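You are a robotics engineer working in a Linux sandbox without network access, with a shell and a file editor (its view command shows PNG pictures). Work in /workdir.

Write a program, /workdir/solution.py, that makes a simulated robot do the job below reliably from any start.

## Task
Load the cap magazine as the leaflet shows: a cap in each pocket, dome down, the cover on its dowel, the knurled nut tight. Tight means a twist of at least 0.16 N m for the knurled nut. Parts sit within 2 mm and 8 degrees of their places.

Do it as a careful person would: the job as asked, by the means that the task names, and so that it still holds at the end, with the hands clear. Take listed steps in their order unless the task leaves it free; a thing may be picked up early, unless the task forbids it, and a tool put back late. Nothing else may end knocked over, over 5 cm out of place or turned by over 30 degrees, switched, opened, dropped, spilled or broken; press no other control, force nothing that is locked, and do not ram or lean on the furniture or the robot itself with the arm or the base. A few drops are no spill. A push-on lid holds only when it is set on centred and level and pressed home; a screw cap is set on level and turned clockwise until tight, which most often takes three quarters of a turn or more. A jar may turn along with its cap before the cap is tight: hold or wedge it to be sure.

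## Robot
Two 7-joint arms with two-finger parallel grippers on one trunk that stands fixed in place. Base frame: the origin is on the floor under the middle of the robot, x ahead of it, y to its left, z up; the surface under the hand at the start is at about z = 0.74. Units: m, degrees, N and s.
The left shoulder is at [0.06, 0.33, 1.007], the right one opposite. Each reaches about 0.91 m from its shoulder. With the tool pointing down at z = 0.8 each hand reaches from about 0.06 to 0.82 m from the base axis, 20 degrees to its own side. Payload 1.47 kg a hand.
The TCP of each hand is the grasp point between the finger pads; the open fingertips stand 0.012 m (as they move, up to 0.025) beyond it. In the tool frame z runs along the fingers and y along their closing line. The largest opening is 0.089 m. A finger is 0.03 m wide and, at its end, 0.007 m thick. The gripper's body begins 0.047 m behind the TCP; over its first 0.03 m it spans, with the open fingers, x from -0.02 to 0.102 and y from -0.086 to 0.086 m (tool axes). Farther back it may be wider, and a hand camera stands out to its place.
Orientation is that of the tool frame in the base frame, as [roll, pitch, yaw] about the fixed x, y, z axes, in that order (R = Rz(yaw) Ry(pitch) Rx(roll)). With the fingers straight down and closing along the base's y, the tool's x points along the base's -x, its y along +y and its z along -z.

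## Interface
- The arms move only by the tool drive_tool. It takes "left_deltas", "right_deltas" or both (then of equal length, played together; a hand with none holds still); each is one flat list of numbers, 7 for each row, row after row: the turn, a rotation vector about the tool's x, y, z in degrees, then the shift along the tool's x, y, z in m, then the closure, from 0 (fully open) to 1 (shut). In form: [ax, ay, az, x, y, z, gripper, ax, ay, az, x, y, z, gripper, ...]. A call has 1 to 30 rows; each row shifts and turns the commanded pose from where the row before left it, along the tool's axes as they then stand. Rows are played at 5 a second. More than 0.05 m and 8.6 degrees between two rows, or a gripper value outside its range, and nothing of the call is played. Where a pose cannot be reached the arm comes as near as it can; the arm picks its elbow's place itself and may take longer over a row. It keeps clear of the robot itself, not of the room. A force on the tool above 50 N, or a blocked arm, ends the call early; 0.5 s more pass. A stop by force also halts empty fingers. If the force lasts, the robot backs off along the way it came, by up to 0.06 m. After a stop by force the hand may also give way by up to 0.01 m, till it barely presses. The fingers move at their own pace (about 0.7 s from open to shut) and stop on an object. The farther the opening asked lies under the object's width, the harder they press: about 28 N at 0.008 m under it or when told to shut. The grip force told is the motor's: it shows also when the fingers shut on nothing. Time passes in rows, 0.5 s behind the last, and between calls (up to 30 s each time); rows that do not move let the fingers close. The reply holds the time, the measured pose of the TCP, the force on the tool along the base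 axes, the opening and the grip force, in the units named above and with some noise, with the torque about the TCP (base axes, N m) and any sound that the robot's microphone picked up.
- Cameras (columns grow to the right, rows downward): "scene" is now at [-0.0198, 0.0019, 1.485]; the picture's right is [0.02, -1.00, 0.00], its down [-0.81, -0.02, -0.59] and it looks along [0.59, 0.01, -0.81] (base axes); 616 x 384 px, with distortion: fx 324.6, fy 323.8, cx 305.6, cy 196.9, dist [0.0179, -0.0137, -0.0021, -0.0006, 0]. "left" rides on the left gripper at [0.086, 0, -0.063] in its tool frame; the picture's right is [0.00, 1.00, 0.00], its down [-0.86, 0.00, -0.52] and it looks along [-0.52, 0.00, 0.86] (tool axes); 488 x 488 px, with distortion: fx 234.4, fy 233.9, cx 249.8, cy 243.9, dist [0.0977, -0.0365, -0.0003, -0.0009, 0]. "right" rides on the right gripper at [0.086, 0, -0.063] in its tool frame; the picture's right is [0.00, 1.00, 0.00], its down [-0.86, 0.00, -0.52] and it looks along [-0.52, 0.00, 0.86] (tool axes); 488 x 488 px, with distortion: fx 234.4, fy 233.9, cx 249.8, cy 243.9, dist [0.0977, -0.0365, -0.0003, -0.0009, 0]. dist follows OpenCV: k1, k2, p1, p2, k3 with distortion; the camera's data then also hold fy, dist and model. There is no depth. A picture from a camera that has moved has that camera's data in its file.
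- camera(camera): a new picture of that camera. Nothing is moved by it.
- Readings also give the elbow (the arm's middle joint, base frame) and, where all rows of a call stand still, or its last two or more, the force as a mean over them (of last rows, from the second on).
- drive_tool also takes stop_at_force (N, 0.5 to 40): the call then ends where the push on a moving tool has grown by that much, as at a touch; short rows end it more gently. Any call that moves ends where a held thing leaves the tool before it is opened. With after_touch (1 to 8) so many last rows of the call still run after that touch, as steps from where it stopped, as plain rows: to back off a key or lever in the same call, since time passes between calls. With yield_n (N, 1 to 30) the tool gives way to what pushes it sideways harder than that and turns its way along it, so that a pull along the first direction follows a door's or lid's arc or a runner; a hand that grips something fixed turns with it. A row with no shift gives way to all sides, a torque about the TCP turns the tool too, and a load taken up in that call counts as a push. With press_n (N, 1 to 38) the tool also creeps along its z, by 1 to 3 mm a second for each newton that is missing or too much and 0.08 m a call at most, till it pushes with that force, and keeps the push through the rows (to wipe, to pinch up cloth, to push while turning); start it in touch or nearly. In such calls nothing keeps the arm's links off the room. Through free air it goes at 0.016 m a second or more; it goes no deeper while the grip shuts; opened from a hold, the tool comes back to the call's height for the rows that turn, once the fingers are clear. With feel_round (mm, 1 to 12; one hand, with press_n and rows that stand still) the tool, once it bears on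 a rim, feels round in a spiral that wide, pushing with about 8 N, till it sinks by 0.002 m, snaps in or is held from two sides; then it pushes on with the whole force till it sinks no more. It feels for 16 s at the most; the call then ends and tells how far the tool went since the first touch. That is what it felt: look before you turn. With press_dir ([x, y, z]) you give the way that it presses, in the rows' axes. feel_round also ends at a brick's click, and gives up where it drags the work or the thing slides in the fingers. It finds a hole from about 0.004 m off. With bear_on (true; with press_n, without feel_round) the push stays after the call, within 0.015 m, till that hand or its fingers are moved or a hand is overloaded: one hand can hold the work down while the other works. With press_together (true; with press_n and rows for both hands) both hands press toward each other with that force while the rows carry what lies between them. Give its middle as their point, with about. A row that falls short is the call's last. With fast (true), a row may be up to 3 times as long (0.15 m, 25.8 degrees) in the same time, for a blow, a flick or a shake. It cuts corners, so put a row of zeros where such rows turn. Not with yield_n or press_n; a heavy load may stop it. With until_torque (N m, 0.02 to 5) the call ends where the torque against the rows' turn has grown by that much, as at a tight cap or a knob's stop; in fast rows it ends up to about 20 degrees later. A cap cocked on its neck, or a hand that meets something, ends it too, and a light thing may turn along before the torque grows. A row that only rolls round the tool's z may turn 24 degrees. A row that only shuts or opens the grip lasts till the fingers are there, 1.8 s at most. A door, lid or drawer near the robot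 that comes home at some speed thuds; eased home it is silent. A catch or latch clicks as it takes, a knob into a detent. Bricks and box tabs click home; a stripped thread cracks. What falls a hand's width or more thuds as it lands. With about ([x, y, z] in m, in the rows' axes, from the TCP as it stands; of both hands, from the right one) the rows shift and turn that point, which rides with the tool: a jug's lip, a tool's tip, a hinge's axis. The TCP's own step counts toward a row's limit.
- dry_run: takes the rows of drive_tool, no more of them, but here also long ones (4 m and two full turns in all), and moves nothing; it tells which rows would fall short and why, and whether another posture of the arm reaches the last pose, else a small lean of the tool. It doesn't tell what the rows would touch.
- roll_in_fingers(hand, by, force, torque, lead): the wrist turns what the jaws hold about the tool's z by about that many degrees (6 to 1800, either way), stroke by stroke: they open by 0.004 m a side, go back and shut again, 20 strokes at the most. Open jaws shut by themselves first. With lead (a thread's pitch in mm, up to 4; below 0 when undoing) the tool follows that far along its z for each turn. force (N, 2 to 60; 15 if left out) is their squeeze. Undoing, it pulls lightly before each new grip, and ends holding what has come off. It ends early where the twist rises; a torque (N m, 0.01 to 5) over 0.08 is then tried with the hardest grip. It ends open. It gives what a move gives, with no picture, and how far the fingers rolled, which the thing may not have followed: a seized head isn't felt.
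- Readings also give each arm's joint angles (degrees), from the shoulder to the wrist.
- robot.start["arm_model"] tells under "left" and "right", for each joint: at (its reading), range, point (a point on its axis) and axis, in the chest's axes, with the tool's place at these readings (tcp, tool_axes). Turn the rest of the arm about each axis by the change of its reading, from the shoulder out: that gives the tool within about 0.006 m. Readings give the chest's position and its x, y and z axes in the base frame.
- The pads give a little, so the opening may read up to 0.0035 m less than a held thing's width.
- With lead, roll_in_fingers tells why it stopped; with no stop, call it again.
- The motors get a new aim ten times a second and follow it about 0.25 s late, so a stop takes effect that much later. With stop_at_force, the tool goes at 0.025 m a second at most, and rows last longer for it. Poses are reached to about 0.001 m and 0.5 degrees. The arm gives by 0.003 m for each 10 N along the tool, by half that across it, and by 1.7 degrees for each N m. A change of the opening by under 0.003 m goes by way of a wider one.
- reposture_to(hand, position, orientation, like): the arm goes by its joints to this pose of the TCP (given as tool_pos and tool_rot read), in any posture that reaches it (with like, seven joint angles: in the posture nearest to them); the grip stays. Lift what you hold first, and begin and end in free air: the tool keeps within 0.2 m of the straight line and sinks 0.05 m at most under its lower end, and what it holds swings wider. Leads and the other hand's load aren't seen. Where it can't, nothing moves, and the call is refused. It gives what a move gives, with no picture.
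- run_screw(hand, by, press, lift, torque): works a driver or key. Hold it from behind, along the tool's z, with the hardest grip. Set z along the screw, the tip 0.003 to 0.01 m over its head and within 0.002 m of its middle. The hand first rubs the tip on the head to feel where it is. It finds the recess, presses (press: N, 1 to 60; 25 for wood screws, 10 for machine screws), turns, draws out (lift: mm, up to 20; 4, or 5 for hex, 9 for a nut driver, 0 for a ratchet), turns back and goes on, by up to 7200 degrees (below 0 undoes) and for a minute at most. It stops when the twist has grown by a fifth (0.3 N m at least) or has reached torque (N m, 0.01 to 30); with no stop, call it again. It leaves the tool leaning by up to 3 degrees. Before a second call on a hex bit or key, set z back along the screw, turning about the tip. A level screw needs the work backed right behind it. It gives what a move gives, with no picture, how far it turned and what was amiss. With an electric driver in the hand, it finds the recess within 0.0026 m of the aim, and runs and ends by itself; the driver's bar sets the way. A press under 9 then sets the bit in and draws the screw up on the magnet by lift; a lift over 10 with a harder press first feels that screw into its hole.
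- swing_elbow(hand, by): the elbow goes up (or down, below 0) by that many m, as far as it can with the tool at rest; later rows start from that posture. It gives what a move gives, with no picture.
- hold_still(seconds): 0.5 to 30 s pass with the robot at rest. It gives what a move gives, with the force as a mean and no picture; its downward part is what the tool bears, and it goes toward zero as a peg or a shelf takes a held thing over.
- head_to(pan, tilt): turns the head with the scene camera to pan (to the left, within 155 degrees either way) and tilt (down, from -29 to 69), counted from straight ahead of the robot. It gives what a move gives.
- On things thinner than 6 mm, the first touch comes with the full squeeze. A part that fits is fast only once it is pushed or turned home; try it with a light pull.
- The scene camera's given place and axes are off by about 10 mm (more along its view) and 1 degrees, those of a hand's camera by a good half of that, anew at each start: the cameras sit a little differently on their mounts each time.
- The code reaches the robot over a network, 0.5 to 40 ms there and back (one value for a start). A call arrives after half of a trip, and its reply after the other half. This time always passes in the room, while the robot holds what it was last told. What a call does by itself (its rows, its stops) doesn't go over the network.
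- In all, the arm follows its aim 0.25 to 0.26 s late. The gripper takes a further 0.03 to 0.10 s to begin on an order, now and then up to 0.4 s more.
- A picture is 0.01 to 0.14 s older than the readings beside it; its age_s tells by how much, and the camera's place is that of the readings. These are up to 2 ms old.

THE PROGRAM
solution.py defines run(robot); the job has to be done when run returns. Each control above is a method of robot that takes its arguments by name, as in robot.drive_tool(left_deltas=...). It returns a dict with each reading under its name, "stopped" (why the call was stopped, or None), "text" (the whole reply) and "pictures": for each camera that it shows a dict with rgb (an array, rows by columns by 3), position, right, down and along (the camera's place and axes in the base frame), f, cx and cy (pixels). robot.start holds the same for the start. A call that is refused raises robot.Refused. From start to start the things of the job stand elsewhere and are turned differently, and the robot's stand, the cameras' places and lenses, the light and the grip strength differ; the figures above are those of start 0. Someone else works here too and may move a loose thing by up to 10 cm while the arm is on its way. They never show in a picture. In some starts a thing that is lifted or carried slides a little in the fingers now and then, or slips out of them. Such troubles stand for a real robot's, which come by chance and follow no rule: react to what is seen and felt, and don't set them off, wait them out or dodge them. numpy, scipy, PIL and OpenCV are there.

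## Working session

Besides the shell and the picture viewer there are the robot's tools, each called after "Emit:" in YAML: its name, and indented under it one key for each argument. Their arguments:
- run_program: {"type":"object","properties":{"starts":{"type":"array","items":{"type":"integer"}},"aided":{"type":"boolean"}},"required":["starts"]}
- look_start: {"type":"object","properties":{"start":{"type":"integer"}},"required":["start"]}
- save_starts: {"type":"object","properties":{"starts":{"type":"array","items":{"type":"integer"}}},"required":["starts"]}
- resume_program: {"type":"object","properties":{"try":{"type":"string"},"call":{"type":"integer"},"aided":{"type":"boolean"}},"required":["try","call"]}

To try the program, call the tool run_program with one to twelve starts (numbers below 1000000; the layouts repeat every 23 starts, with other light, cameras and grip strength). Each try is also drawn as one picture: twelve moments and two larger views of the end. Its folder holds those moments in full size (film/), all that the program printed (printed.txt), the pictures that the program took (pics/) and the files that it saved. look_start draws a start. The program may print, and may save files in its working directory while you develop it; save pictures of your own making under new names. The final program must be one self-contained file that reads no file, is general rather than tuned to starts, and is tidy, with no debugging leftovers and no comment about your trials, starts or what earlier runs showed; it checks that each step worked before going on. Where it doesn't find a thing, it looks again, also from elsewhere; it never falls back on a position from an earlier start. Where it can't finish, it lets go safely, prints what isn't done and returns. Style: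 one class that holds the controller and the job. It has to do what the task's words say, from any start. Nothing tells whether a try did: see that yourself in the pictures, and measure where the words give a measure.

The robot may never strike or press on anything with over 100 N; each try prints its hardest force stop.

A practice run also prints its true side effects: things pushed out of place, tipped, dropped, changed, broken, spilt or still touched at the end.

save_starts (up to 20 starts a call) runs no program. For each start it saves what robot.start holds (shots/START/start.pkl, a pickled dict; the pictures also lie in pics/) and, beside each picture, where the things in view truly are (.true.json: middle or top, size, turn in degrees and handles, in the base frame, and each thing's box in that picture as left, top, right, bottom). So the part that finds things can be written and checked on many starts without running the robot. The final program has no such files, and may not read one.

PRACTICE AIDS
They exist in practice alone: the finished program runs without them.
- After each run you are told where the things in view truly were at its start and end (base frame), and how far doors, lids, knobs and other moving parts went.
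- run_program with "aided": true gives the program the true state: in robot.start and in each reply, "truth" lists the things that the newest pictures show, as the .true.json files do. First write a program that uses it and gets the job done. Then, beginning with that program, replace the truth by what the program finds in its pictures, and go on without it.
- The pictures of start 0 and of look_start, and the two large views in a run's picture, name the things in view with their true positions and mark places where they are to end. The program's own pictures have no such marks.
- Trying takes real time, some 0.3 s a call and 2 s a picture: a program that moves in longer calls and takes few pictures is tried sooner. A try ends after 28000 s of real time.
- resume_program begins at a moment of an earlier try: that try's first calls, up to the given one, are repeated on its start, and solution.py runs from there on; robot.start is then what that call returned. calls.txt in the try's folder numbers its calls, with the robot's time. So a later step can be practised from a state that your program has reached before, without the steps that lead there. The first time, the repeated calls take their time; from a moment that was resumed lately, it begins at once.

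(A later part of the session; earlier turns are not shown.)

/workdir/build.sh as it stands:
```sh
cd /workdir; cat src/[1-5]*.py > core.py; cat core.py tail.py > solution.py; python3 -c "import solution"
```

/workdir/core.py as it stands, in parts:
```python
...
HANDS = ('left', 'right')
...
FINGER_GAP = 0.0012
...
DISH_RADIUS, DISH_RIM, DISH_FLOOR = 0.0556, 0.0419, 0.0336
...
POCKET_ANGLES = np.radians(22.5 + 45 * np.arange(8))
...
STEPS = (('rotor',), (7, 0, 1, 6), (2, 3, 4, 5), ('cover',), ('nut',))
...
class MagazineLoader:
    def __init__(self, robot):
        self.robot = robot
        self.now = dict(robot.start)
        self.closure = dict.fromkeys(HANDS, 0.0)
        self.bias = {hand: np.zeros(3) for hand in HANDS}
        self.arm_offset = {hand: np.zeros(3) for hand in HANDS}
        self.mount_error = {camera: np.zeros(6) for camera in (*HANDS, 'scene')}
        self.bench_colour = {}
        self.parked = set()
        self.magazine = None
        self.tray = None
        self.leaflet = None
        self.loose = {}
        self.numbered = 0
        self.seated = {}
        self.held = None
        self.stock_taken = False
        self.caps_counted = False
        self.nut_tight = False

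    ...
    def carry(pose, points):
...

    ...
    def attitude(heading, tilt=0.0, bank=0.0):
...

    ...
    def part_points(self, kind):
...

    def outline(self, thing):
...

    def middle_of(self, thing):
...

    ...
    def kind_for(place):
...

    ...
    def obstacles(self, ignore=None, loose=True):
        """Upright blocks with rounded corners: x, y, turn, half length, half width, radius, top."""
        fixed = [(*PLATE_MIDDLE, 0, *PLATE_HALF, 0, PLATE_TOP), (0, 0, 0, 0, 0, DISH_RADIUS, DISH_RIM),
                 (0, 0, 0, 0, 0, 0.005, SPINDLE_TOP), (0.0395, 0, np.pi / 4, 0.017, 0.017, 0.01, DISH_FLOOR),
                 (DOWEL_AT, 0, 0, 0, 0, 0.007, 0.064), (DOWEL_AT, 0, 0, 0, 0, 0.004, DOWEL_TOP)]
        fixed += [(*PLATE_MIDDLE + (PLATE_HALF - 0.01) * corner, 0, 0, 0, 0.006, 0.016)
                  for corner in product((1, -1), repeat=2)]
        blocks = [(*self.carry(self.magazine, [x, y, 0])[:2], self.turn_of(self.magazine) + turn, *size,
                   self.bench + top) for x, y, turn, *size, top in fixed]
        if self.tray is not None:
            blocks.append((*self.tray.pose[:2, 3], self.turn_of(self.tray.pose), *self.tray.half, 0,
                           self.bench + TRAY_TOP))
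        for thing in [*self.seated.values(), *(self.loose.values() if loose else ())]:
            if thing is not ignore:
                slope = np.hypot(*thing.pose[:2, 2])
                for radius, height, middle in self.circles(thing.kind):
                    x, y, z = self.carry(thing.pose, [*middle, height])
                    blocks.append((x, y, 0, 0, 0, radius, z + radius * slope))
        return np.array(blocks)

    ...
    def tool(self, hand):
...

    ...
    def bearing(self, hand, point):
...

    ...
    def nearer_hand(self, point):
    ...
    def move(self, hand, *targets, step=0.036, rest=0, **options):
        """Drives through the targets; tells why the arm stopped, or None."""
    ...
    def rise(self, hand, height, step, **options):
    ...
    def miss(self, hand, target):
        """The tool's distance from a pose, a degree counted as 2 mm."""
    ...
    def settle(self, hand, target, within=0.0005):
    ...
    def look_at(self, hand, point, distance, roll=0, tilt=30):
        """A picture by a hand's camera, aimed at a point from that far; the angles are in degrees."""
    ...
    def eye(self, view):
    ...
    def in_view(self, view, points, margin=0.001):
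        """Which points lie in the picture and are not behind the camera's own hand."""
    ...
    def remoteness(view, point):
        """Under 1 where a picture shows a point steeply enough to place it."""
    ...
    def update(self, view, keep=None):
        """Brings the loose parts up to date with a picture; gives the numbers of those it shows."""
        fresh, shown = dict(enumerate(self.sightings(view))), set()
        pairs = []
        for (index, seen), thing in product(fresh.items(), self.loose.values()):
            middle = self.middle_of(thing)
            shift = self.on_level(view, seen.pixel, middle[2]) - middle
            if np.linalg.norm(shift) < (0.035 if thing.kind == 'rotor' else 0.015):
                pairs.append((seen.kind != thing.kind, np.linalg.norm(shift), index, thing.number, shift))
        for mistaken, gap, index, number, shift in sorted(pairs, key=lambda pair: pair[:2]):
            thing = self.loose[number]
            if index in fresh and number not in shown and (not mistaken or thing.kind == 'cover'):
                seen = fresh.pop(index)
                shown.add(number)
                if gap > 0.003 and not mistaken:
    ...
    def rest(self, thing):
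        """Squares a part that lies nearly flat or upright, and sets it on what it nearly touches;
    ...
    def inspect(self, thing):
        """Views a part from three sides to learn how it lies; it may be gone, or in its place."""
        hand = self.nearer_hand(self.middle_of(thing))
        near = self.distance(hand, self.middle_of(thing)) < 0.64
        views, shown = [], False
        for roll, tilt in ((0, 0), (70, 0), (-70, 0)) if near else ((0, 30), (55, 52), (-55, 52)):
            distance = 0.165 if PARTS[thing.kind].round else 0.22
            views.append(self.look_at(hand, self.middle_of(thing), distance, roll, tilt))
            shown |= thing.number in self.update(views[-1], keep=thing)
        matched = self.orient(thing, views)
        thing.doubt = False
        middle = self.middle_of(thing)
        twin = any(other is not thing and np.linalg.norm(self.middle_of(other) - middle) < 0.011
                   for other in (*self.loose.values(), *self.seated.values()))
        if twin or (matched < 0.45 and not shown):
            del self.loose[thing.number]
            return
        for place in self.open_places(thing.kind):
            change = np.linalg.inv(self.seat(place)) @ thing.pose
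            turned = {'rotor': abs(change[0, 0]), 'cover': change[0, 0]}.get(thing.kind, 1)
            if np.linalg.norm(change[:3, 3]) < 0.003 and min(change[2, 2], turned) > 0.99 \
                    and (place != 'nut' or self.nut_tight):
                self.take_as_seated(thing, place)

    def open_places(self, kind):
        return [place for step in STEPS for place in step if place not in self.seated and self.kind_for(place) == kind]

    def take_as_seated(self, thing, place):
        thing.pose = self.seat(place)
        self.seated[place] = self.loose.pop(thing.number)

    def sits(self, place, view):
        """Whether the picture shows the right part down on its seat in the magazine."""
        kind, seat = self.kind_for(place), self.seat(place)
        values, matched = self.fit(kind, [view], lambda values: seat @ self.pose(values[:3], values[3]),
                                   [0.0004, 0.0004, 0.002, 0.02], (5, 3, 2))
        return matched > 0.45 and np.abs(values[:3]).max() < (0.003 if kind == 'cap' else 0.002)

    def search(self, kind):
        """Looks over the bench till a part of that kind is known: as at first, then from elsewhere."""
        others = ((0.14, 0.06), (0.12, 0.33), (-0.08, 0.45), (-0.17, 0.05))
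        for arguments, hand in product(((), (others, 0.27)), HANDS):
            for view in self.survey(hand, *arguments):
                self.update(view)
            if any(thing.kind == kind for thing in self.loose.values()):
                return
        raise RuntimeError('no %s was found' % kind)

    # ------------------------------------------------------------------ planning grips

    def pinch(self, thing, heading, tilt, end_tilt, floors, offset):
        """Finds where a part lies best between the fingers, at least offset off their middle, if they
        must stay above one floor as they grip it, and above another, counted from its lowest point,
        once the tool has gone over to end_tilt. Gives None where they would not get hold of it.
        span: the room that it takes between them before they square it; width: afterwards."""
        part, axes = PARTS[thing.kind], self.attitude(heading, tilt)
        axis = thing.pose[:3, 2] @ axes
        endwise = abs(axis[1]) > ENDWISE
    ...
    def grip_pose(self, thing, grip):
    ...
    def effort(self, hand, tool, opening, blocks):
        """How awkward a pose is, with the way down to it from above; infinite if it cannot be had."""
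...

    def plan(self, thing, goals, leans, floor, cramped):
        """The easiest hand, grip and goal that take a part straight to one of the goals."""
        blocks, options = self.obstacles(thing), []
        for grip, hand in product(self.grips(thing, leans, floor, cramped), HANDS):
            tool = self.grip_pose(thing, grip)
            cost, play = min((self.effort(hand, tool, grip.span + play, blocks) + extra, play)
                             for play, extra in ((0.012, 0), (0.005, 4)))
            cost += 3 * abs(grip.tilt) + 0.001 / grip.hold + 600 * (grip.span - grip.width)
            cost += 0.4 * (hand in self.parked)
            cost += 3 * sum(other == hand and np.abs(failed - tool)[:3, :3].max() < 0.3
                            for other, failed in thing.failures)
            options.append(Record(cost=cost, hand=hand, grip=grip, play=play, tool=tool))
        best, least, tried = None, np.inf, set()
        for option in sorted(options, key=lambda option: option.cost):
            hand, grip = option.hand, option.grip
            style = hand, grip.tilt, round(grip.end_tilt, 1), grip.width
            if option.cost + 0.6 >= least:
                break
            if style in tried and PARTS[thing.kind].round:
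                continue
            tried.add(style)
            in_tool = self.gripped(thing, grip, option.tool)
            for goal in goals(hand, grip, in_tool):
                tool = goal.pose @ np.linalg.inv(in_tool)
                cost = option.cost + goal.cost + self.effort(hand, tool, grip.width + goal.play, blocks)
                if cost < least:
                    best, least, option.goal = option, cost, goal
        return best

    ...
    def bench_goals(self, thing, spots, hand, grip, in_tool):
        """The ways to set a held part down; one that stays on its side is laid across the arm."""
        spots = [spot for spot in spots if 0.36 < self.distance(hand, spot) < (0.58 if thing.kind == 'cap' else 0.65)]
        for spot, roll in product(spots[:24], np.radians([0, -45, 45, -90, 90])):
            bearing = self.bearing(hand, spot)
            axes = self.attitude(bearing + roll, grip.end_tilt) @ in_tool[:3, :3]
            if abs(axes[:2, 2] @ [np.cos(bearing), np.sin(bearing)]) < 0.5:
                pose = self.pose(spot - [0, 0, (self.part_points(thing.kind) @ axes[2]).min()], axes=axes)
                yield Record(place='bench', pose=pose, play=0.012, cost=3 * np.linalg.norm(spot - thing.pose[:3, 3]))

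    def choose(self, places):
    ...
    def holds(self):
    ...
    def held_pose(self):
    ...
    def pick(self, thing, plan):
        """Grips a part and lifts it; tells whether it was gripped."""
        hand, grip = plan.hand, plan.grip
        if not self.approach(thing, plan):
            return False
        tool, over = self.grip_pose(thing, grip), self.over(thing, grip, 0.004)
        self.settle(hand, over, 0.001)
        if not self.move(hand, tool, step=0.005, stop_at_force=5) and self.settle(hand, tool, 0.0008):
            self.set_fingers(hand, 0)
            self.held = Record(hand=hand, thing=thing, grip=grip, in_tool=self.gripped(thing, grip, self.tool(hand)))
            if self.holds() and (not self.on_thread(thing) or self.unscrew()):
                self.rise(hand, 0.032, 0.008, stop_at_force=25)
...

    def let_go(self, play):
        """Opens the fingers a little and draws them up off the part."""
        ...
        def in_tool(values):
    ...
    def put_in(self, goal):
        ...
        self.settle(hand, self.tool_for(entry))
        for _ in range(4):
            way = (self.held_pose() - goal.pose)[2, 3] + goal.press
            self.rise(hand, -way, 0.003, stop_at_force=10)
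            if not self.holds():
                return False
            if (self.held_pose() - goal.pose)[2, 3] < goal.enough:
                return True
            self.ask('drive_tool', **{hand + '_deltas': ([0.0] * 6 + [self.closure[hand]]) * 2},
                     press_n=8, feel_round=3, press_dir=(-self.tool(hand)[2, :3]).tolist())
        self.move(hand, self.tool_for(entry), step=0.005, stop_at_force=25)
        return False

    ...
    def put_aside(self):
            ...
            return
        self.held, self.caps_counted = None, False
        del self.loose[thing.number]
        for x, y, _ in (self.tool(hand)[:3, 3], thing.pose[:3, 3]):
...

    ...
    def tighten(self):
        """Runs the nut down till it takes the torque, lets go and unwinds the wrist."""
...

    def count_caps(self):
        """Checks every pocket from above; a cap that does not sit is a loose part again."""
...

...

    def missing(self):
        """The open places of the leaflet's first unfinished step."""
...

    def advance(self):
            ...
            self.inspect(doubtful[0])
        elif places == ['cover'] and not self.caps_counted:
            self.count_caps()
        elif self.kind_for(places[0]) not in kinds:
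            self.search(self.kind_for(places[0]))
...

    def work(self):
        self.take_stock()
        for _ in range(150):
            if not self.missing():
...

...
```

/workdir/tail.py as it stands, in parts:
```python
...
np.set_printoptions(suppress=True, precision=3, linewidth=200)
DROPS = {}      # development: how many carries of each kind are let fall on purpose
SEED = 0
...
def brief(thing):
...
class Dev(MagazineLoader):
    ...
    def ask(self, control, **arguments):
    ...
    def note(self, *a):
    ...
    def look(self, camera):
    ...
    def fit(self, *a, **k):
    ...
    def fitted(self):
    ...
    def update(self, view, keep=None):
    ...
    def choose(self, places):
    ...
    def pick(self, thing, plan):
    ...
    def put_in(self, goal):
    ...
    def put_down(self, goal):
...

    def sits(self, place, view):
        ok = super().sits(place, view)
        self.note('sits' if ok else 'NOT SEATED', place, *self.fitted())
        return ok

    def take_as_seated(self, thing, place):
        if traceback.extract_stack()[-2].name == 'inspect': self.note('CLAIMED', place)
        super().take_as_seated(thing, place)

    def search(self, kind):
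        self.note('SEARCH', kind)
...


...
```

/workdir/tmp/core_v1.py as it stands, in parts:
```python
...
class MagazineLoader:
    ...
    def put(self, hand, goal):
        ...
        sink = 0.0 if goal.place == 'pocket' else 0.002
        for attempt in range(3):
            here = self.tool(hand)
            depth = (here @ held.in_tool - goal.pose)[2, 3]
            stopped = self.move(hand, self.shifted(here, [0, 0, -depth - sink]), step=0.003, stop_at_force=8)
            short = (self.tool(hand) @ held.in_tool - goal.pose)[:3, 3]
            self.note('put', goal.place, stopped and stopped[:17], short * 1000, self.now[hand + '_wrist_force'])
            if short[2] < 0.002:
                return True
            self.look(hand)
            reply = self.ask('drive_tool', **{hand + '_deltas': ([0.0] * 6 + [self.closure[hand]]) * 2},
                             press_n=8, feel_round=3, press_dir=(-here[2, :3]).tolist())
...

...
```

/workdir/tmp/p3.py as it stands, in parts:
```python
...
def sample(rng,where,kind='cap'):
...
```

```bash
cd /workdir; ls runs; nproc; free -g; cat runs/018*start0*/notes.txt | head -150
```

```text
002_start1
004_start0
005_start0
006_start0
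007_start0
008_start0
009_start0
010_start0
011_start0
012_start1
012_start2
012_start3
012_start4
012_start5
012_start6
013_start3
014_start10
014_start11
014_start12
014_start13
014_start14
014_start15
014_start16
014_start2
014_start6
014_start7
014_start8
014_start9
015_start3
015_start7
016_start11
016_start12
016_start13
016_start3
016_start6
016_start7
016_start8
016_start9
017_start3
018_start0
018_start1
018_start10
018_start14
018_start15
018_start2
018_start4
018_start5
018_start7
018_start8
2
               total        used        free      shared  buff/cache   available
Mem:               3           0           3           0           0           3
Swap:              0           0           0
21 9 37.9 calib right [574.818  -0.268 740.293] 0.16 [-0.413  6.578 -2.569  6.672 -2.514 -5.8  ] 0.99
45 20 80.1 calib left [574.165   0.483 740.976] 0.08 [-1.085 -0.459 -5.973  3.305  1.775  5.887] 0.99
51 23 89.6 tray (array([ 0.56 , -0.233]), array([0.088, 0.048])) leaflet (array([0.821, 0.02 ]), np.float64(-2.0), np.float64(0.215))
51 23 89.6 things 11 [('cap', 0.583, 0.123), ('cap', 0.726, -0.135), ('cap', 0.662, -0.271), ('cap', 0.44, -0.027), ('cap', 0.391, -0.136), ('nut', 0.759, 0.013), ('cap', 0.615, -0.4), ('cap', 0.421, -0.24), ('cap', 0.344, -0.231), ('rotor', 0.37, 0.114), ('cover', 0.515, 0.39)]
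51 23 89.6 plan rotor#10(369.6 113.6 752.3 lean 0 to 0 turn 20) left [-30.   0.   0.] at [ 0.    -0.    19.772] span 0.028 play 0.012 -> rotor [ 0.575 -0.   ] cost 0.9 cpu 0.4
67 26 109.1 hold rotor [-0.445  0.235  0.218 -4.986 -3.118] 0.88 adopted
73 26 117.5 put_in rotor [-0.022 -0.049  0.398] 0.0276
76 27 120.5 sits rotor [ 0.039  0.291 -0.155 -0.234] 0.94
76 27 120.5 plan cap#1(583.4 122.6 752.3 lean 0 to 0 turn 0) left [0. 0. 0.] at [ 0.    -0.    23.241] span 0.016 play 0.012 -> 1 [0.59  0.036] cost 1.1 cpu 0.4
89 29 136.3 DROPPED ON PURPOSE cap [25.97   3.89  98.027]
91 29 138.1 PUT FAILED 1 [ 11.134 -32.361  61.427] 0.0
94 30 141.6 update new ['cap#12(600.4 4.9 800.3 lean 0 to 0 turn 0 ?)'] gone []
102 34 155.0 orient cap#12(600.3 4.6 799.9 lean 0 to 0 turn 13 ?) 0.86
102 34 155.0 plan cap#12(600.3 4.6 799.9 lean 0 to 0 turn 13) left [15. 12. 12.] at [-4.5   -0.    25.491] span 0.016 play 0.012 -> 1 [0.59  0.036] cost 2.9 cpu 0.4
112 36 172.8 DROPPED ON PURPOSE cap [20.572 62.496 74.434]
114 36 174.8 PUT FAILED 1 [ 5.736 26.145 37.89 ] 0.0001
117 37 178.3 update new ['cap#13(603.4 120.0 752.3 lean 0 to 0 turn 0 ?)'] gone []
125 41 191.1 orient cap#13(603.2 120.6 748.3 lean 90 to -96 turn -6 ?) 0.99
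125 41 191.1 plan cap#2(726.1 -135.1 752.3 lean 0 to 0 turn 0) right [15.  0.  0.] at [ 0.    -0.    23.241] span 0.016 play 0.012 -> 6 [ 0.59  -0.037] cost 2.2 cpu 0.3
139 44 216.3 hold cap [-0.138 -0.256 -0.286 -3.494 -0.012] 1.0 
145 44 221.6 put_in 6 [ 0.5   -0.157  0.985] 0.0162
148 45 224.2 sits 6 [ 0.008  0.118 -0.081 -0.005] 1.0
148 45 224.2 plan cap#3(661.7 -270.5 752.3 lean 0 to 0 turn 0) right [0. 0. 0.] at [ 0.    -0.    23.241] span 0.016 play 0.012 -> 7 [ 0.611 -0.015] cost 1.0 cpu 0.3
161 48 241.0 hold cap [-0.208 -0.494 -0.707 -4.422 -0.069] 0.95 
167 48 246.3 put_in 7 [ 0.056 -0.978  0.939] 0.016
170 49 248.9 sits 7 [-0.305  0.202  0.882 -0.005] 0.98
170 49 248.9 plan cap#4(436.2 -24.0 752.3 lean 0 to 0 turn 0) right [45.  0.  0.] at [ 0.     0.    23.241] span 0.016 play 0.012 -> 1 [0.59  0.036] cost 1.0 cpu 0.5
186 51 267.5 DROPPED ON PURPOSE cap [ 73.074 -31.998  80.95 ]
188 51 269.3 PUT FAILED 1 [ 58.038 -68.349  44.45 ] 0.0
191 52 273.4 update new ['cap#14(633.2 -57.8 762.3 lean 0 to 0 turn 0 ?)'] gone []
199 56 288.1 orient cap#14(633.4 -57.5 758.6 lean 90 to -121 turn -31 ?) 0.97
199 56 288.1 plan cap#5(390.7 -135.9 752.3 lean 0 to 0 turn 0) right [30.  0.  0.] at [ 0.     0.    23.241] span 0.016 play 0.012 -> 1 [0.59  0.036] cost 1.0 cpu 0.6
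213 58 308.6 DROPPED ON PURPOSE cap [-28.132  23.097  94.105]
215 58 310.6 PUT FAILED 1 [-43.211 -13.49   57.006] 0.0
218 59 314.9 update new ['cap#15(536.0 11.2 800.3 lean 0 to 0 turn 0 ?)'] gone []
226 63 329.6 orient cap#15(537.3 12.2 793.6 lean 36 to -129 turn -16 ?) 0.94
226 63 329.6 plan cap#15(537.3 12.2 793.6 lean 36 to -129 turn -16) left [-129.    0.   36.] at [-11.5    -0.     25.491] span 0.016 play 0.012 -> 0 [0.611 0.015] cost 2.9 cpu 0.1
230 64 345.1 measure 1 cap#15(537.1 12.2 793.6 lean 36 to -132 turn -19) 0.71
233 65 348.2 measure 1 cap#15(536.6 10.5 793.5 lean 36 to -134 turn -21) 0.62
233 65 348.2 measure 2 cap#15(536.5 11.1 793.4 lean 36 to -135 turn -22) 0.55
242 66 359.8 hold cap [-0.131  0.392 -1.104  3.78   0.027] 0.73 
248 66 366.7 put_in 0 [ 0.648 -0.901 -0.041] 0.0157
251 67 369.6 NOT SEATED 0 [-0.187 -0.237  3.197 -0.002] 0.61
258 70 382.3 orient cap#15(608.6 16.3 787.4 lean 18 to -31 turn 75 ?) 0.68
258 70 382.3 plan cap#15(608.6 16.3 787.4 lean 18 to -31 turn 75) left [-31.   0.  18.] at [-6.5    0.    25.991] span 0.016 play 0.005 -> 1 [0.59  0.036] cost 9.2 cpu 0.1
260 71 388.4 measure 1 cap#15(609.3 15.9 787.3 lean 18 to -34 turn 72) 0.77
263 72 391.6 measure 1 cap#15(609.8 15.9 787.3 lean 18 to -40 turn 65) 0.58
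263 72 391.6 measure 2 cap#15(609.6 16.3 787.2 lean 18 to -43 turn 63) 0.73
263 72 391.6 PICK FAILED cap#15(609.6 16.3 787.2 lean 18 to -43 turn 63) 0.0202
263 72 391.6 plan cap#15(609.6 16.3 787.2 lean 18 to -43 turn 63) right [137.  22.   4.] at [-7.     0.    27.491] span 0.016 play 0.012 -> 1 [0.59  0.036] cost 8.3 cpu 0.1
267 73 404.5 measure 1 cap#15(608.3 16.5 787.2 lean 18 to -31 turn 74) 0.56
267 73 404.5 PICK FAILED cap#15(608.3 16.5 787.2 lean 18 to -31 turn 74) 0.0887
267 73 404.5 plan cap#7(611.0 -400.2 752.3 lean 0 to 0 turn 0) right [0. 0. 0.] at [ 0.    -0.    23.241] span 0.016 play 0.012 -> 1 [0.59  0.036] cost 1.0 cpu 0.4
279 76 423.9 hold cap [-0.67  -0.065 -0.784 17.208 -0.01 ] 0.55 
284 76 428.6 put_in 1 [0.402 0.249 0.843] 0.0156
287 77 431.3 sits 1 [ 0.034 -0.103 -0.22  -0.003] 0.86
287 77 431.3 plan cap#8(420.6 -239.8 752.3 lean 0 to 0 turn 0) right [15.  0.  0.] at [ 0.    -0.    23.241] span 0.016 play 0.012 -> 0 [0.611 0.015] cost 1.0 cpu 0.4
302 80 450.5 hold cap [-0.412  0.467 -0.077 -4.717  0.242] 0.68 
308 80 455.7 reply drive_tool stopped in row 4 (right hand): the force on the tool changed by as much as was asked; the commanded pose now l {} 10
309 80 462.3 reply drive_tool stopped in row 2 (right hand): it sank and bears again, or is held from two sides; the commanded pose is now t {'the right tool went since the first touch': [-0.0037, -0.0035, 0.0002]} 
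310 80 463.8 reply drive_tool stopped in row 5 (right hand): the force on the tool changed by as much as was asked; the commanded pose now l {} 10
311 80 480.9 reply drive_tool  {'the right tool went since the first touch': [0.0008, 0.0006, -0.0007]} 
312 80 482.3 reply drive_tool stopped in row 4 (right hand): the force on the tool changed by as much as was asked; the commanded pose now l {} 10
313 80 499.4 reply drive_tool  {'the right tool went since the first touch': [-0.0044, -0.0011, 0.0003]} 
314 80 500.7 reply drive_tool stopped in row 4 (right hand): the force on the tool changed by as much as was asked; the commanded pose now l {} 10
315 80 517.9 reply drive_tool  {'the right tool went since the first touch': [0.0012, 0.0018, -0.0012]} 
316 80 518.6 PUT FAILED 0 [ 0.23   0.997 14.507] 0.0158
325 80 530.3 put_down cap#8(440.4 -240.0 752.3 lean 0 to 0 turn -2)
325 80 530.3 plan cap#8(440.4 -240.0 752.3 lean 0 to 0 turn -2) right [15.  0. -0.] at [ 0.    -0.    23.241] span 0.016 play 0.012 -> 0 [0.611 0.015] cost 1.0 cpu 0.4
337 83 545.5 hold cap [ -0.318   0.479  -0.326 -31.099   0.341] 0.71 
343 83 550.8 reply drive_tool stopped in row 4 (right hand): the force on the tool changed by as much as was asked; the commanded pose now l {} 10
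344 83 561.3 reply drive_tool  {'the right tool went since the first touch': [-0.0079, -0.0034, 0.0009]} 
345 83 562.5 reply drive_tool stopped in row 4 (right hand): the force on the tool changed by as much as was asked; the commanded pose now l {} 10
346 83 579.7 reply drive_tool  {'the right tool went since the first touch': [0.0014, 0.0005, -0.001]} 
347 83 581.0 reply drive_tool stopped in row 4 (right hand): the force on the tool changed by as much as was asked; the commanded pose now l {} 10
348 83 598.1 reply drive_tool  {'the right tool went since the first touch': [0.0016, 0.0018, -0.0003]} 
349 83 599.3 reply drive_tool stopped in row 4 (right hand): the force on the tool changed by as much as was asked; the commanded pose now l {} 10
350 83 616.5 reply drive_tool  {'the right tool went since the first touch': [-0.0033, -0.0039, -0.0001]} 
351 83 617.4 PUT FAILED 0 [-2.327 -1.483 15.54 ] 0.0158
361 83 629.7 put_down cap#8(440.0 -239.5 752.3 lean 0 to 0 turn -4)
361 83 629.7 plan cap#8(440.0 -239.5 752.3 lean 0 to 0 turn -4) right [15.  0. -0.] at [ 0.     0.    23.241] span 0.016 play 0.012 -> 0 [0.611 0.015] cost 1.0 cpu 0.5
376 86 647.1 hold cap [-0.444  0.506 -0.658 -6.688  0.072] 0.68 
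382 86 652.2 reply drive_tool stopped in row 4 (right hand): the force on the tool changed by as much as was asked; the commanded pose now l {} 10
383 86 669.3 reply drive_tool  {'the right tool went since the first touch': [-0.0021, 0.0007, -0.0002]} 
384 86 670.6 reply drive_tool stopped in row 4 (right hand): the force on the tool changed by as much as was asked; the commanded pose now l {} 10
385 86 680.9 reply drive_tool  {'the right tool went since the first touch': [-0.0076, 0.0001, 0.0017]} 
386 86 682.3 reply drive_tool stopped in row 4 (right hand): the force on the tool changed by as much as was asked; the commanded pose now l {} 10
387 86 693.3 reply drive_tool stopped in row 2 (right hand): it sank and bears again, or is held from two sides; the commanded pose is now t {'the right tool went since the first touch': [-0.0094, 0.0045, -0.0081]} 
388 86 694.8 reply drive_tool stopped in row 4 (right hand): the force on the tool changed by as much as was asked; the commanded pose now l {} 10
389 86 711.5 reply drive_tool stopped in row 2 (right hand): it sank and bears again, or is held from two sides; the commanded pose is now t {'the right tool went since the first touch': [0.0031, -0.0024, 0.0]} 
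390 86 713.0 PUT FAILED 0 [-11.871   5.083  11.461] 0.0159
400 86 725.6 put_down cap#8(440.8 -240.6 752.3 lean 0 to 0 turn -5)
400 86 725.6 plan cap#8(440.8 -240.6 752.3 lean 0 to 0 turn -5) right [15.  0.  0.] at [ 0.     0.    23.241] span 0.016 play 0.012 -> 0 [0.611 0.015] cost 1.0 cpu 0.4
416 89 743.6 hold cap [ -0.464   0.446  -0.475 -10.497   0.093] 0.66 
422 89 748.8 reply drive_tool stopped in row 4 (right hand): the force on the tool changed by as much as was asked; the commanded pose now l {} 10
423 89 759.5 reply drive_tool  {'the right tool went since the first touch': [-0.0086, -0.0043, 0.0012]} 
424 89 760.7 reply drive_tool stopped in row 3 (right hand): the force on the tool changed by as much as was asked; the commanded pose now l {} 10
425 89 777.9 reply drive_tool  {'the right tool went since the first touch': [0.0045, 0.0002, -0.0017]} 
426 89 779.1 reply drive_tool stopped in row 4 (right hand): the force on the tool changed by as much as was asked; the commanded pose now l {} 10
427 89 789.4 reply drive_tool  {'the right tool went since the first touch': [0.006, -0.0058, 0.0017]} 
428 89 790.6 reply drive_tool stopped in row 3 (right hand): the force on the tool changed by as much as was asked; the commanded pose now l {} 10
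429 89 797.4 reply drive_tool stopped in row 2 (right hand): it sank and bears again, or is held from two sides; the commanded pose is now t {'the right tool went since the first touch': [-0.0035, -0.0095, -0.0081]} 
430 89 798.7 PUT FAILED 0 [  1.17  -13.768  10.495] 0.0156
440 89 811.0 put_down cap#8(439.9 -239.7 752.3 lean 0 to 0 turn -7)
440 89 811.0 plan cap#8(439.9 -239.7 752.3 lean 0 to 0 turn -7) right [15.  0.  0.] at [ 0.     0.    23.241] span 0.016 play 0.012 -> 0 [0.611 0.015] cost 1.0 cpu 0.4
458 92 830.4 hold cap [ -0.421   0.24   -0.    -20.077  -0.008] 0.64 
464 92 835.7 reply drive_tool stopped in row 4 (right hand): the force on the tool changed by as much as was asked; the commanded pose now l {} 10
465 92 846.2 reply drive_tool  {'the right tool went since the first touch': [-0.0083, -0.0038, 0.001]} 
466 92 847.5 reply drive_tool stopped in row 4 (right hand): the force on the tool changed by as much as was asked; the commanded pose now l {} 10
467 92 864.6 reply drive_tool  {'the right tool went since the first touch': [-0.001, 0.0118, 0.0006]} 
468 92 865.9 reply drive_tool stopped in row 4 (right hand): the force on the tool changed by as much as was asked; the commanded pose now l {} 10
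469 92 870.6 reply drive_tool stopped in row 2 (right hand): it sank and bears again, or is held from two sides; the commanded pose is now t {'the right tool went since the first touch': [-0.0013, 0.0024, -0.0078]} 
470 92 872.0 reply drive_tool stopped in row 4 (right hand): the force on the tool changed by as much as was asked; the commanded pose now l {} 10
471 92 889.3 reply drive_tool  {'the right tool went since the first touch': [0.0031, 0.001, 0.0]} 
472 92 890.8 PUT FAILED 0 [-3.963  7.997 13.466] 0.0155
481 92 902.2 put_down cap#8(439.4 -240.1 752.3 lean 0 to 0 turn -9)
481 92 902.2 plan cap#8(439.4 -240.1 752.3 lean 0 to 0 turn -9) right [15.  0.  0.] at [ 0.    -0.    23.241] span 0.016 play 0.012 -> 0 [0.611 0.015] cost 1.0 cpu 0.5
496 95 919.8 hold cap [  -0.094   -0.634    1.313 -110.816    0.492] 0.32 
502 95 924.9 reply drive_tool stopped in row 4 (right hand): the force on the tool changed by as much as was asked; the commanded pose now l {} 10
503 95 937.0 reply drive_tool  {'the right tool went since the first touch': [-0.0022, -0.0078, 0.0005]} 
504 95 938.1 reply drive_tool stopped in row 3 (right hand): the force on the tool changed by as much as was asked; the commanded pose now l {} 10
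505 95 945.0 reply drive_tool  {'the right tool went since the first touch': [-0.0067, 0.0039, 0.0011]} 
506 95 946.3 reply drive_tool stopped in row 4 (right hand): the force on the tool changed by as much as was asked; the commanded pose now l {} 10
507 95 951.3 reply drive_tool stopped in row 2 (right hand): it sank and bears again, or is held from two sides; the commanded pose is now t {'the right tool went since the first touch': [-0.0064, 0.0054, -0.0062]} 
508 95 952.6 reply drive_tool stopped in row 3 (right hand): the force on the tool changed by as much as was asked; the commanded pose now l {} 10
509 95 961.9 reply drive_tool stopped in row 2 (right hand): it sank and bears again, or is held from two sides; the commanded pose is now t {'the right tool went since the first touch': [0.0, 0.0008, -0.0002]} 
510 95 963.0 PUT FAILED 0 [ 0.648  1.073 15.299] 0.0157
516 95 972.2 put_down cap#8(441.5 -240.4 752.3 lean 0 to 0 turn -10)
516 95 972.2 plan cap#8(441.5 -240.4 752.3 lean 0 to 0 turn -10) right [15.  0. -0.] at [ 0.    -0.    23.241] span 0.016 play 0.012 -> 0 [0.611 0.015] cost 1.0 cpu 0.4
519 96 975.4 measure 1 cap#8(447.0 -236.6 752.3 lean 0 to 0 turn -10) 0.2
519 96 975.4 PICK FAILED cap#8(441.5 -240.4 752.3 lean 0 to 0 turn -10 ?) 0.0889
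525 99 985.7 orient cap#8(444.9 -239.6 748.3 lean 90 to 14 turn 104 ?) 0.99
525 99 985.7 plan cap#9(348.6 -231.0 752.3 lean 0 to 0 turn 0) right [15.  0.  0.] at [ 0.    -0.    23.241] span 0.016 play 0.012 -> 0 [0.611 0.015] cost 1.0 cpu 0.4
538 102 1005.1 hold cap [ -0.46    0.327  -0.761 -18.754   0.08 ] 0.64 
544 102 1010.4 reply drive_tool stopped in row 5 (right hand): the force on the tool changed by as much as was asked; the commanded pose now l {} 10
545 102 1027.5 reply drive_tool  {'the right tool went since the first touch': [-0.0005, 0.0009, 0.0]} 
546 102 1028.8 reply drive_tool stopped in row 4 (right hand): the force on the tool changed by as much as was asked; the commanded pose now l {} 10
547 102 1037.1 reply drive_tool stopped in row 2 (right hand): it sank and bears again, or is held from two sides; the commanded pose is now t {'the right tool went since the first touch': [0.0016, 0.0008, 0.0001]} 
548 102 1038.3 reply drive_tool stopped in row 4 (right hand): the force on the tool changed by as much as was asked; the commanded pose now l {} 10
549 102 1049.3 reply drive_tool  {'the right tool went since the first touch': [-0.0093, -0.003, 0.0012]} 
550 102 1050.6 reply drive_tool stopped in row 4 (right hand): the force on the tool changed by as much as was asked; the commanded pose now l {} 10
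551 102 1067.7 reply drive_tool  {'the right tool went since the first touch': [0.0025, 0.0006, -0.0012]} 
552 102 1068.5 PUT FAILED 0 [-1.653  0.208 15.782] 0.0156
562 102 1080.7 put_down cap#9(400.8 -199.3 752.3 lean 0 to 0 turn 6)
562 102 1080.7 plan cap#9(400.8 -199.3 752.3 lean 0 to 0 turn 6) right [30.  0.  0.] at [ 0.     0.    23.241] span 0.016 play 0.012 -> 0 [0.611 0.015] cost 1.0 cpu 0.4
575 105 1096.5 hold cap [ -0.471   0.353  -0.188 -21.554   0.338] 0.71 
581 105 1101.8 reply drive_tool stopped in row 4 (right hand): the force on the tool changed by as much as was asked; the commanded pose now l {} 10
582 105 1118.9 reply drive_tool  {'the right tool went since the first touch': [-0.0057, 0.0025, -0.0009]} 
583 105 1120.2 reply drive_tool stopped in row 4 (right hand): the force on the tool changed by as much as was asked; the commanded pose now l {} 10
584 105 1137.4 reply drive_tool  {'the right tool went since the first touch': [-0.0017, -0.0043, -0.0007]} 
```

```bash
cd /workdir; cp -r src tmp/src_before_fixes; python3 - <<'EOF'
import re
def sub(path, old, new, count=1):
    s=open(path).read()
    assert s.count(old)>=1, (path, old)
    if count==1: assert s.count(old)==1, (path, old, s.count(old))
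    open(path,'w').write(s.replace(old,new))
H,S,P,L,J=['src/%s.py'%n for n in ('1_head','2_see','3_parts','4_plan','5_job')]
sub(H,"        self.caps_counted = False\n","        self.pockets_checked = True\n")
sub(H,"            if thing is not ignore:\n","            if ignore is None or thing.number != ignore.number:\n")

# seeing
sub(P,"""            if thing.number not in shown and thing is not keep and self.remoteness(view, middle) < 0.75 \\
                    and self.in_view(view, self.outline(thing), 0.004).all() \\
""","""            if thing.number not in shown and thing is not keep and not thing.doubt \\
                    and self.remoteness(view, middle) < 0.75 and self.in_view(view, self.outline(thing), 0.004).all() \\
""")
sub(P,"self.update(views[-1], keep=thing)\n        matched = self.orient","self.update(views[-1])\n        matched = self.orient")
s=open(P).read()
a=s.index("        middle = self.middle_of(thing)\n        twin = any")
b=s.index("    def search(self, kind):")
s=s[:a]+'''        for place in self.open_places(thing.kind):
            change = np.linalg.inv(self.seat(place)) @ thing.pose
            turned = {'rotor': abs(change[0, 0]), 'cover': change[0, 0]}.get(thing.kind, 1)
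            if np.linalg.norm(change[:3, 3]) < 0.015 and turned > 0.98 and self.sits(place, views):
                self.take_as_seated(place)
                del self.loose[thing.number]
                return
        middle = self.middle_of(thing)
        twin = any(other is not thing and np.linalg.norm(self.middle_of(other) - middle) < 0.011
                   for other in (*self.loose.values(), *self.seated.values()))
        if twin or (matched < 0.45 and not shown):
            del self.loose[thing.number]

    def open_places(self, kind):
        return [place for step in STEPS for place in step if place not in self.seated and self.kind_for(place) == kind]

    def take_as_seated(self, place):
        self.seated[place] = Record(number=0, kind=self.kind_for(place), pose=self.seat(place))

    def sits(self, place, views):
        """Whether the pictures show the right part down on its seat; the nut must also be tight."""
        kind, seat = self.kind_for(place), self.seat(place)
        values, matched = self.fit(kind, views, lambda values: seat @ self.pose(values[:3], values[3]),
                                   [0.0004, 0.0004, 0.002, 0.02], (5, 3, 2))
        return matched > 0.45 and np.abs(values[:3]).max() < (0.003 if kind == 'cap' else 0.002) \\
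            and (kind != 'nut' or self.nut_tight)

    def check_pockets(self):
        """Views the rotor from two sides to learn which pockets hold a cap, as far as none is covered."""
        middle = self.carry(self.magazine, [0, 0, DISH_RIM])
        views = [self.look_at(self.nearer_hand(middle), middle, 0.17, roll, 10) for roll in (60, -60)]
        for pocket in range(len(POCKET_ANGLES)):
            gaps = [np.hypot(*(self.outline(thing) - self.seat(pocket)[:3, 3])[:, :2].T).min()
                    for thing in self.loose.values() if self.middle_of(thing)[2] > self.bench + DISH_RIM]
            if self.sits(pocket, views):
                self.take_as_seated(pocket)
            elif min(gaps, default=1) > 0.025:
                self.seated.pop(pocket, None)
        for view in views:
            self.update(view)
        self.pockets_checked = True

'''+s[b:]
open(P,'w').write(s)

# planning
sub(L,"""                if cost < least:
                    best, least, option.goal = option, cost, goal
""","""                if cost < least and self.leads_on(thing, goal.pose, blocks):
                    best, least, option.goal = option, cost, goal
""")
sub(L,'''    def plan(self, thing, goals, leans, floor, cramped):''','''    def leads_on(self, thing, pose, blocks):
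        """Whether a part left at that pose stands upright, or is easy to grip for the next quarter turn."""
        if pose[2, 2] > 0.7:
            return True
        left = Record(number=thing.number, kind=thing.kind, pose=pose)
        grips = self.grips(left, (0,) if pose[2, 2] > -0.7 else (90, -90), FINGER_GAP, False)
        return any(self.effort(hand, self.grip_pose(left, grip), grip.span + 0.012, blocks) < 1.5
                   for grip, hand in product(grips, HANDS))

    def plan(self, thing, goals, leans, floor, cramped):''')
sub(L,'''        """The ways to set a held part down; one that stays on its side is laid across the arm."""
''','''        """The ways to set a held part down at one of the spots."""
''')
sub(L,"""            bearing = self.bearing(hand, spot)
            axes = self.attitude(bearing + roll, grip.end_tilt) @ in_tool[:3, :3]
            if abs(axes[:2, 2] @ [np.cos(bearing), np.sin(bearing)]) < 0.5:
                pose = self.pose(spot - [0, 0, (self.part_points(thing.kind) @ axes[2]).min()], axes=axes)
                yield Record(place='bench', pose=pose, play=0.012, cost=3 * np.linalg.norm(spot - thing.pose[:3, 3]))
""","""            axes = self.attitude(self.bearing(hand, spot) + roll, grip.end_tilt) @ in_tool[:3, :3]
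            pose = self.pose(spot - [0, 0, (self.part_points(thing.kind) @ axes[2]).min()], axes=axes)
            yield Record(place='bench', pose=pose, play=0.012, cost=3 * np.linalg.norm(spot - thing.pose[:3, 3]))
""")

# handling
sub(J,"""        if not self.move(hand, tool, step=0.005, stop_at_force=5) and self.settle(hand, tool, 0.0008):
""","""        if self.move(hand, tool, step=0.005, stop_at_force=5):
            self.rise(hand, 0.001, 0.005)
        else:
            self.settle(hand, tool, 0.0008)
        if self.miss(hand, tool) < 0.003:
""")
sub(J,"""        for _ in range(4):
            way = (self.held_pose() - goal.pose)[2, 3] + goal.press
            self.rise(hand, -way, 0.003, stop_at_force=10)
            if not self.holds():
                return False
            if (self.held_pose() - goal.pose)[2, 3] < goal.enough:
                return True
            self.ask('drive_tool', **{hand + '_deltas': ([0.0] * 6 + [self.closure[hand]]) * 2},
                     press_n=8, feel_round=3, press_dir=(-self.tool(hand)[2, :3]).tolist())
""","""        for attempt in range(3):
            if attempt:
                self.ask('drive_tool', **{hand + '_deltas': ([0.0] * 6 + [self.closure[hand]]) * 2},
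                         press_n=8, feel_round=3, press_dir=(-self.tool(hand)[2, :3]).tolist())
            self.rise(hand, (goal.pose - self.held_pose())[2, 3] - goal.press, 0.003, stop_at_force=10)
            if not self.holds():
                return False
            if (self.held_pose() - goal.pose)[2, 3] < goal.enough:
                return True
""")
sub(J,"        self.held, self.caps_counted = None, False\n","        self.held = None\n")
s=open(J).read()
a=s.index("    def count_caps(self):")
b=s.index("    def missing(self):")
s=s[:a]+'''    def transfer(self, thing, plan):
        """Takes a part to the goal of a plan; tells whether it is there."""
        if not self.pick(thing, plan):
            return False
        if plan.goal.place == 'bench':
            return self.put_down(plan.goal)
        if not self.put_in(plan.goal):
            return False
        if thing.kind == 'nut':
            self.tighten()
        else:
            self.let_go(plan.goal.play)
        thing.doubt = not self.sits(plan.goal.place, [self.look(plan.hand)])
        if not thing.doubt:
            self.take_as_seated(plan.goal.place)
            del self.loose[thing.number]
        return not thing.doubt

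    def load(self, places):
        """Moves a part into one of the places, or to where it can be gripped better."""
        thing, plan = self.choose(places)
        if plan is None:
            thing.doubt = True
            thing.failures.append((None, np.eye(4)))
        elif not self.transfer(thing, plan):
            thing.failures.append((plan.hand, plan.tool))
            self.pockets_checked = False
        elif thing.kind == 'cap' and not self.open_places('cap'):
            self.pockets_checked = False
        if len(thing.failures) > 12:
            raise RuntimeError('the %s could not be put in' % thing.kind)

'''+s[b:]
open(J,'w').write(s)
sub(J,"""        elif places == ['cover'] and not self.caps_counted:
            self.count_caps()
""","""        elif 'rotor' in self.seated and 'cover' not in self.seated and not self.pockets_checked:
            self.check_pockets()
""")
sub(J,"for _ in range(150):","for _ in range(120):")

T='tail.py'
sub(T,"""    def sits(self, place, view):
        ok = super().sits(place, view)
        self.note('sits' if ok else 'NOT SEATED', place, *self.fitted())
        return ok

    def take_as_seated(self, thing, place):
        if traceback.extract_stack()[-2].name == 'inspect': self.note('CLAIMED', place)
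        super().take_as_seated(thing, place)
""","""    def sits(self, place, views):
        ok = super().sits(place, views)
        caller = traceback.extract_stack()[-2].name
        if caller == 'check_pockets':
            self.pocket_notes.append('%s:%s%s z%.1f m%.2f' % (place, '+' if ok else '-', '' if ok == (place in self.seated) else 'CHANGED', self.lastfit[0][2] * 1000, self.lastfit[1]))
        else:
            self.note('CLAIMED' * (ok and caller == 'inspect'), 'sits' if ok else 'NOT SEATED', place, *self.fitted())
        return ok

    def check_pockets(self):
        self.pocket_notes = []
        super().check_pockets()
        self.note('pockets', ' | '.join(self.pocket_notes))
""")
EOF
sh build.sh; grep -h "feel\|went since" runs/01[468]*/notes.txt | wc -l; for d in runs/01[468]*; do echo $d $(grep -c "went since" $d/notes.txt); done; cat tmp/p3.py
```

```text
58
runs/014_start10 0
runs/014_start11 0
runs/014_start12 0
runs/014_start13 0
runs/014_start14 0
runs/014_start15 0
runs/014_start16 1
runs/014_start2 0
runs/014_start6 0
runs/014_start7 0
runs/014_start8 3
runs/014_start9 0
runs/016_start11 2
runs/016_start12 0
runs/016_start13 0
runs/016_start3 0
runs/016_start6 0
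runs/016_start7 1
runs/016_start8 0
runs/016_start9 3
runs/018_start0 44
runs/018_start1 0
runs/018_start10 0
runs/018_start14 0
runs/018_start15 0
runs/018_start2 0
runs/018_start4 0
runs/018_start5 0
runs/018_start7 0
runs/018_start8 0
from dev import *
import time
def world(rng):
    j=core.MagazineLoader(Fake()); x=rng.choice([.575,.625,.625]); y=rng.choice([-.1,-.05,.05,.1])
    j.magazine=j.pose([x,y,.7405]); j.tray=Record(pose=j.pose([x-.014,y-.232,0]),half=np.array([.049,.089]))
    j.leaflet=Record(pose=j.pose([x+rng.uniform(.185,.24),y+rng.uniform(-.08,.08),j.bench],rng.uniform(-.1,.1)),half=.22); j.parked={'right'}
    def put(p,k): j.seated[p]=Record(number=20+k,kind=j.kind_for(p),pose=j.seat(p),doubt=False,failures=[])
    put('rotor',0); n=rng.integers(0,8)
    for k,p in enumerate((7,0,1,6,2,3,4)[:n]): put(p,k+1)
    return j
def free(j,thing,level,kind):
    pts=j.outline(thing); b=j.obstacles(thing); b=b[b[:,6]>level+1e-4].copy()
    if level<j.bench+.02: b[np.isclose(b[:,5],core.DISH_RADIUS),5]-=0.002
    if (np.maximum(j.beside(b,pts),pts[:,2]-b[:,6:])<=0).any(): return False
    behind,aside,h=j.carry(np.linalg.inv(j.leaflet.pose),pts).T
    return not ((behind>0.003+h*.45)&(np.abs(aside)<.22)).any()
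def sample(rng,where,kind='cap'):
    j=world(rng); thing=Record(number=1,kind=kind,doubt=False,failures=[]); j.loose={1:thing}
    if kind=='nut':
        for k,p in enumerate((7,0,1,6,2,3,4,5,'cover')): j.seated[p]=Record(number=30+k,kind=j.kind_for(p),pose=j.seat(p),doubt=False,failures=[])
    level=j.bench+{'bench':0,'plate':core.PLATE_TOP,'rotor':core.DISH_FLOOR+.014,'tray':.014,'cover':core.DISH_FLOOR+.034}[where]
    while True:
        rel=[rng.uniform(-.16,.24),rng.uniform(-.34,.2),0] if where in('bench','tray') else [rng.uniform(-.09,.09),rng.uniform(-.09,.09),0]
        p=j.magazine[:3,3]+rel; lean=np.radians(rng.choice([90,90,90,90,90,26,0,180] if kind=='cap' else [0,0,180,180,90])+1e-3); to=rng.uniform(0,6.28)
        thing.pose=j.aligned(j.pose(p),np.array([np.sin(lean)*np.cos(to),np.sin(lean)*np.sin(to),np.cos(lean)]),0.012)
        thing.pose=j.raised(thing.pose,level-j.outline(thing)[:,2].min())
        on=lambda: abs(j.ground(j.obstacles(thing),j.middle_of(thing)[None])[0]-level)<1e-3
        if not (on() and free(j,thing,level,kind)): continue
        if rng.random()<.6:
            a=to+rng.choice([1,-1])*np.pi/2+rng.normal()*.3
            for _ in range(rng.integers(10,80)):
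                old=thing.pose; thing.pose=j.shifted(old,[.001*np.cos(a),.001*np.sin(a),0])
                if not (on() and free(j,thing,level,kind)): thing.pose=old; break
        return j,thing
if __name__=='__main__':
    rng=np.random.default_rng(int(sys.argv[1])); kind=sys.argv[3] if len(sys.argv)>3 else 'cap'
    for where in (('bench','plate','rotor','tray') if kind=='cap' else ('bench','plate','cover')):
        bad=0; worst=0; N=int(sys.argv[2])
        for _ in range(N):
            j,thing=sample(rng,where,kind); t=time.process_time(); thing,plan=j.choose(j.missing()); worst=max(worst,time.process_time()-t)
            if plan is None: bad+=1; print('   NO PLAN',where,brief(thing),((j.middle_of(thing)-j.magazine[:3,3])*1000).round(),'r %.0f'%(1000*np.hypot(*(j.middle_of(thing)-j.magazine[:3,3])[:2])),j.magazine[:2,3],'leaflet %.0f'%(1000*j.carry(np.linalg.inv(j.leaflet.pose),j.middle_of(thing))[0]),len(j.seated))
        print(where,bad,'of',N,'cpu %.1f'%worst,flush=True)
```

```bash
cd /workdir/tmp; cat > p4.py <<'EOF'
from p3 import *
from collections import Counter
rng=np.random.default_rng(int(sys.argv[1])); kind=sys.argv[3] if len(sys.argv)>3 else 'cap'
for where in (('bench','plate','rotor','tray') if kind=='cap' else ('bench','plate','cover')):
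    steps=Counter(); worst=0; N=int(sys.argv[2])
    for _ in range(N):
        j,thing=sample(rng,where,kind); path=[brief(thing)]
        for n in range(1,7):
            t=time.process_time(); thing,plan=j.choose(j.missing()); worst=max(worst,time.process_time()-t)
            if plan is None: n='none'; break
            if plan.goal.place!='bench': break
            thing.pose=plan.goal.pose.copy(); j.rest(thing); path.append(plan.hand+' '+brief(thing))
        steps[n]+=1
        if n=='none' or n>3: print('   ',n,where,j.magazine[:2,3],path)
    print(where,dict(steps),'cpu %.1f'%worst,flush=True)
EOF
(timeout 560 python3 p4.py 1 40 > a.txt 2>&1 &); timeout 560 python3 p4.py 2 30 nut; sleep 20; cat a.txt
```

```text
    none bench [ 0.575 -0.1  ] ['nut#1(777.9 -271.0 750.5 lean 0 to 0 turn 0)']
bench {3: 15, 2: 8, 1: 6, 'none': 1} cpu 4.9
    4 plate [ 0.625 -0.05 ] ['nut#1(702.3 -20.7 758.8 lean 180 to 0 turn 23)', 'right nut#1(520.0 80.0 748.5 lean 180 to 0 turn 20)', 'left nut#1(515.2 71.2 755.5 lean 90 to -119 turn -29)', 'left nut#1(520.0 80.0 750.5 lean 0 to 0 turn 57)']
plate {2: 3, 3: 14, 1: 12, 4: 1} cpu 7.5
cover {1: 13, 3: 14, 2: 3} cpu 0.9
    4 bench [0.625 0.05 ] ['cap#1(854.8 -138.4 748.5 lean 90 to 26 turn -64)', 'right cap#1(600.0 -320.0 751.5 lean 180 to 0 turn 162)', 'right cap#1(599.8 -308.0 748.5 lean 90 to 91 turn 1)', 'right cap#1(600.0 -320.0 752.5 lean 0 to 0 turn 4)']
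    4 bench [0.625 0.05 ] ['cap#1(725.1 95.6 751.5 lean 180 to 0 turn -62)', 'left cap#1(600.0 200.0 751.5 lean 180 to 0 turn -76)', 'left cap#1(557.0 188.4 748.4 lean 90 to -105 turn 165)', 'left cap#1(560.0 200.0 752.5 lean 0 to 0 turn -164)']
bench {2: 10, 3: 13, 1: 15, 4: 2} cpu 4.7
    4 plate [ 0.625 -0.05 ] ['cap#1(586.3 -98.9 761.8 lean 180 to 0 turn -33)', 'left cap#1(480.0 -40.0 751.5 lean 180 to 0 turn 46)', 'left cap#1(487.9 -31.0 748.4 lean 90 to 49 turn 139)', 'left cap#1(480.0 -40.0 752.5 lean 0 to 0 turn 78)']
    4 plate [ 0.625 -0.05 ] ['cap#1(658.9 15.3 758.8 lean 90 to -104 turn -14)', 'left cap#1(520.0 80.0 751.5 lean 180 to 0 turn 93)', 'left cap#1(514.3 69.5 748.5 lean 90 to -119 turn -29)', 'left cap#1(520.0 80.0 752.5 lean 0 to 0 turn -16)']
    4 plate [0.625 0.05 ] ['cap#1(578.7 9.1 761.8 lean 180 to 0 turn -168)', 'left cap#1(480.0 -0.0 751.5 lean 180 to 0 turn -72)', 'left cap#1(487.4 9.4 748.5 lean 90 to 52 turn 142)', 'left cap#1(480.0 -0.0 752.5 lean 0 to 0 turn -147)']
plate {3: 22, 2: 9, 1: 6, 4: 3} cpu 7.4
```

```bash
cd /workdir; cat tmp/a.txt | tail -4; sed -i "s/^DROPS = {} /DROPS = {'cap': 2, 'rotor': 1, 'cover': 1, 'nut': 2} /" solution.py; sed -i "s/for _ in range(120):/for _ in range(70):/" solution.py; grep -n "^DROPS\|range(70)" solution.py
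```

```text
    4 plate [ 0.625 -0.05 ] ['cap#1(586.3 -98.9 761.8 lean 180 to 0 turn -33)', 'left cap#1(480.0 -40.0 751.5 lean 180 to 0 turn 46)', 'left cap#1(487.9 -31.0 748.4 lean 90 to 49 turn 139)', 'left cap#1(480.0 -40.0 752.5 lean 0 to 0 turn 78)']
    4 plate [ 0.625 -0.05 ] ['cap#1(658.9 15.3 758.8 lean 90 to -104 turn -14)', 'left cap#1(520.0 80.0 751.5 lean 180 to 0 turn 93)', 'left cap#1(514.3 69.5 748.5 lean 90 to -119 turn -29)', 'left cap#1(520.0 80.0 752.5 lean 0 to 0 turn -16)']
    4 plate [0.625 0.05 ] ['cap#1(578.7 9.1 761.8 lean 180 to 0 turn -168)', 'left cap#1(480.0 -0.0 751.5 lean 180 to 0 turn -72)', 'left cap#1(487.4 9.4 748.5 lean 90 to 52 turn 142)', 'left cap#1(480.0 -0.0 752.5 lean 0 to 0 turn -147)']
plate {3: 22, 2: 9, 1: 6, 4: 3} cpu 7.4
1407:        for _ in range(70):
1439:DROPS = {'cap': 2, 'rotor': 1, 'cover': 1, 'nut': 2}      # development: how many carries of each kind are let fall on purpose
```

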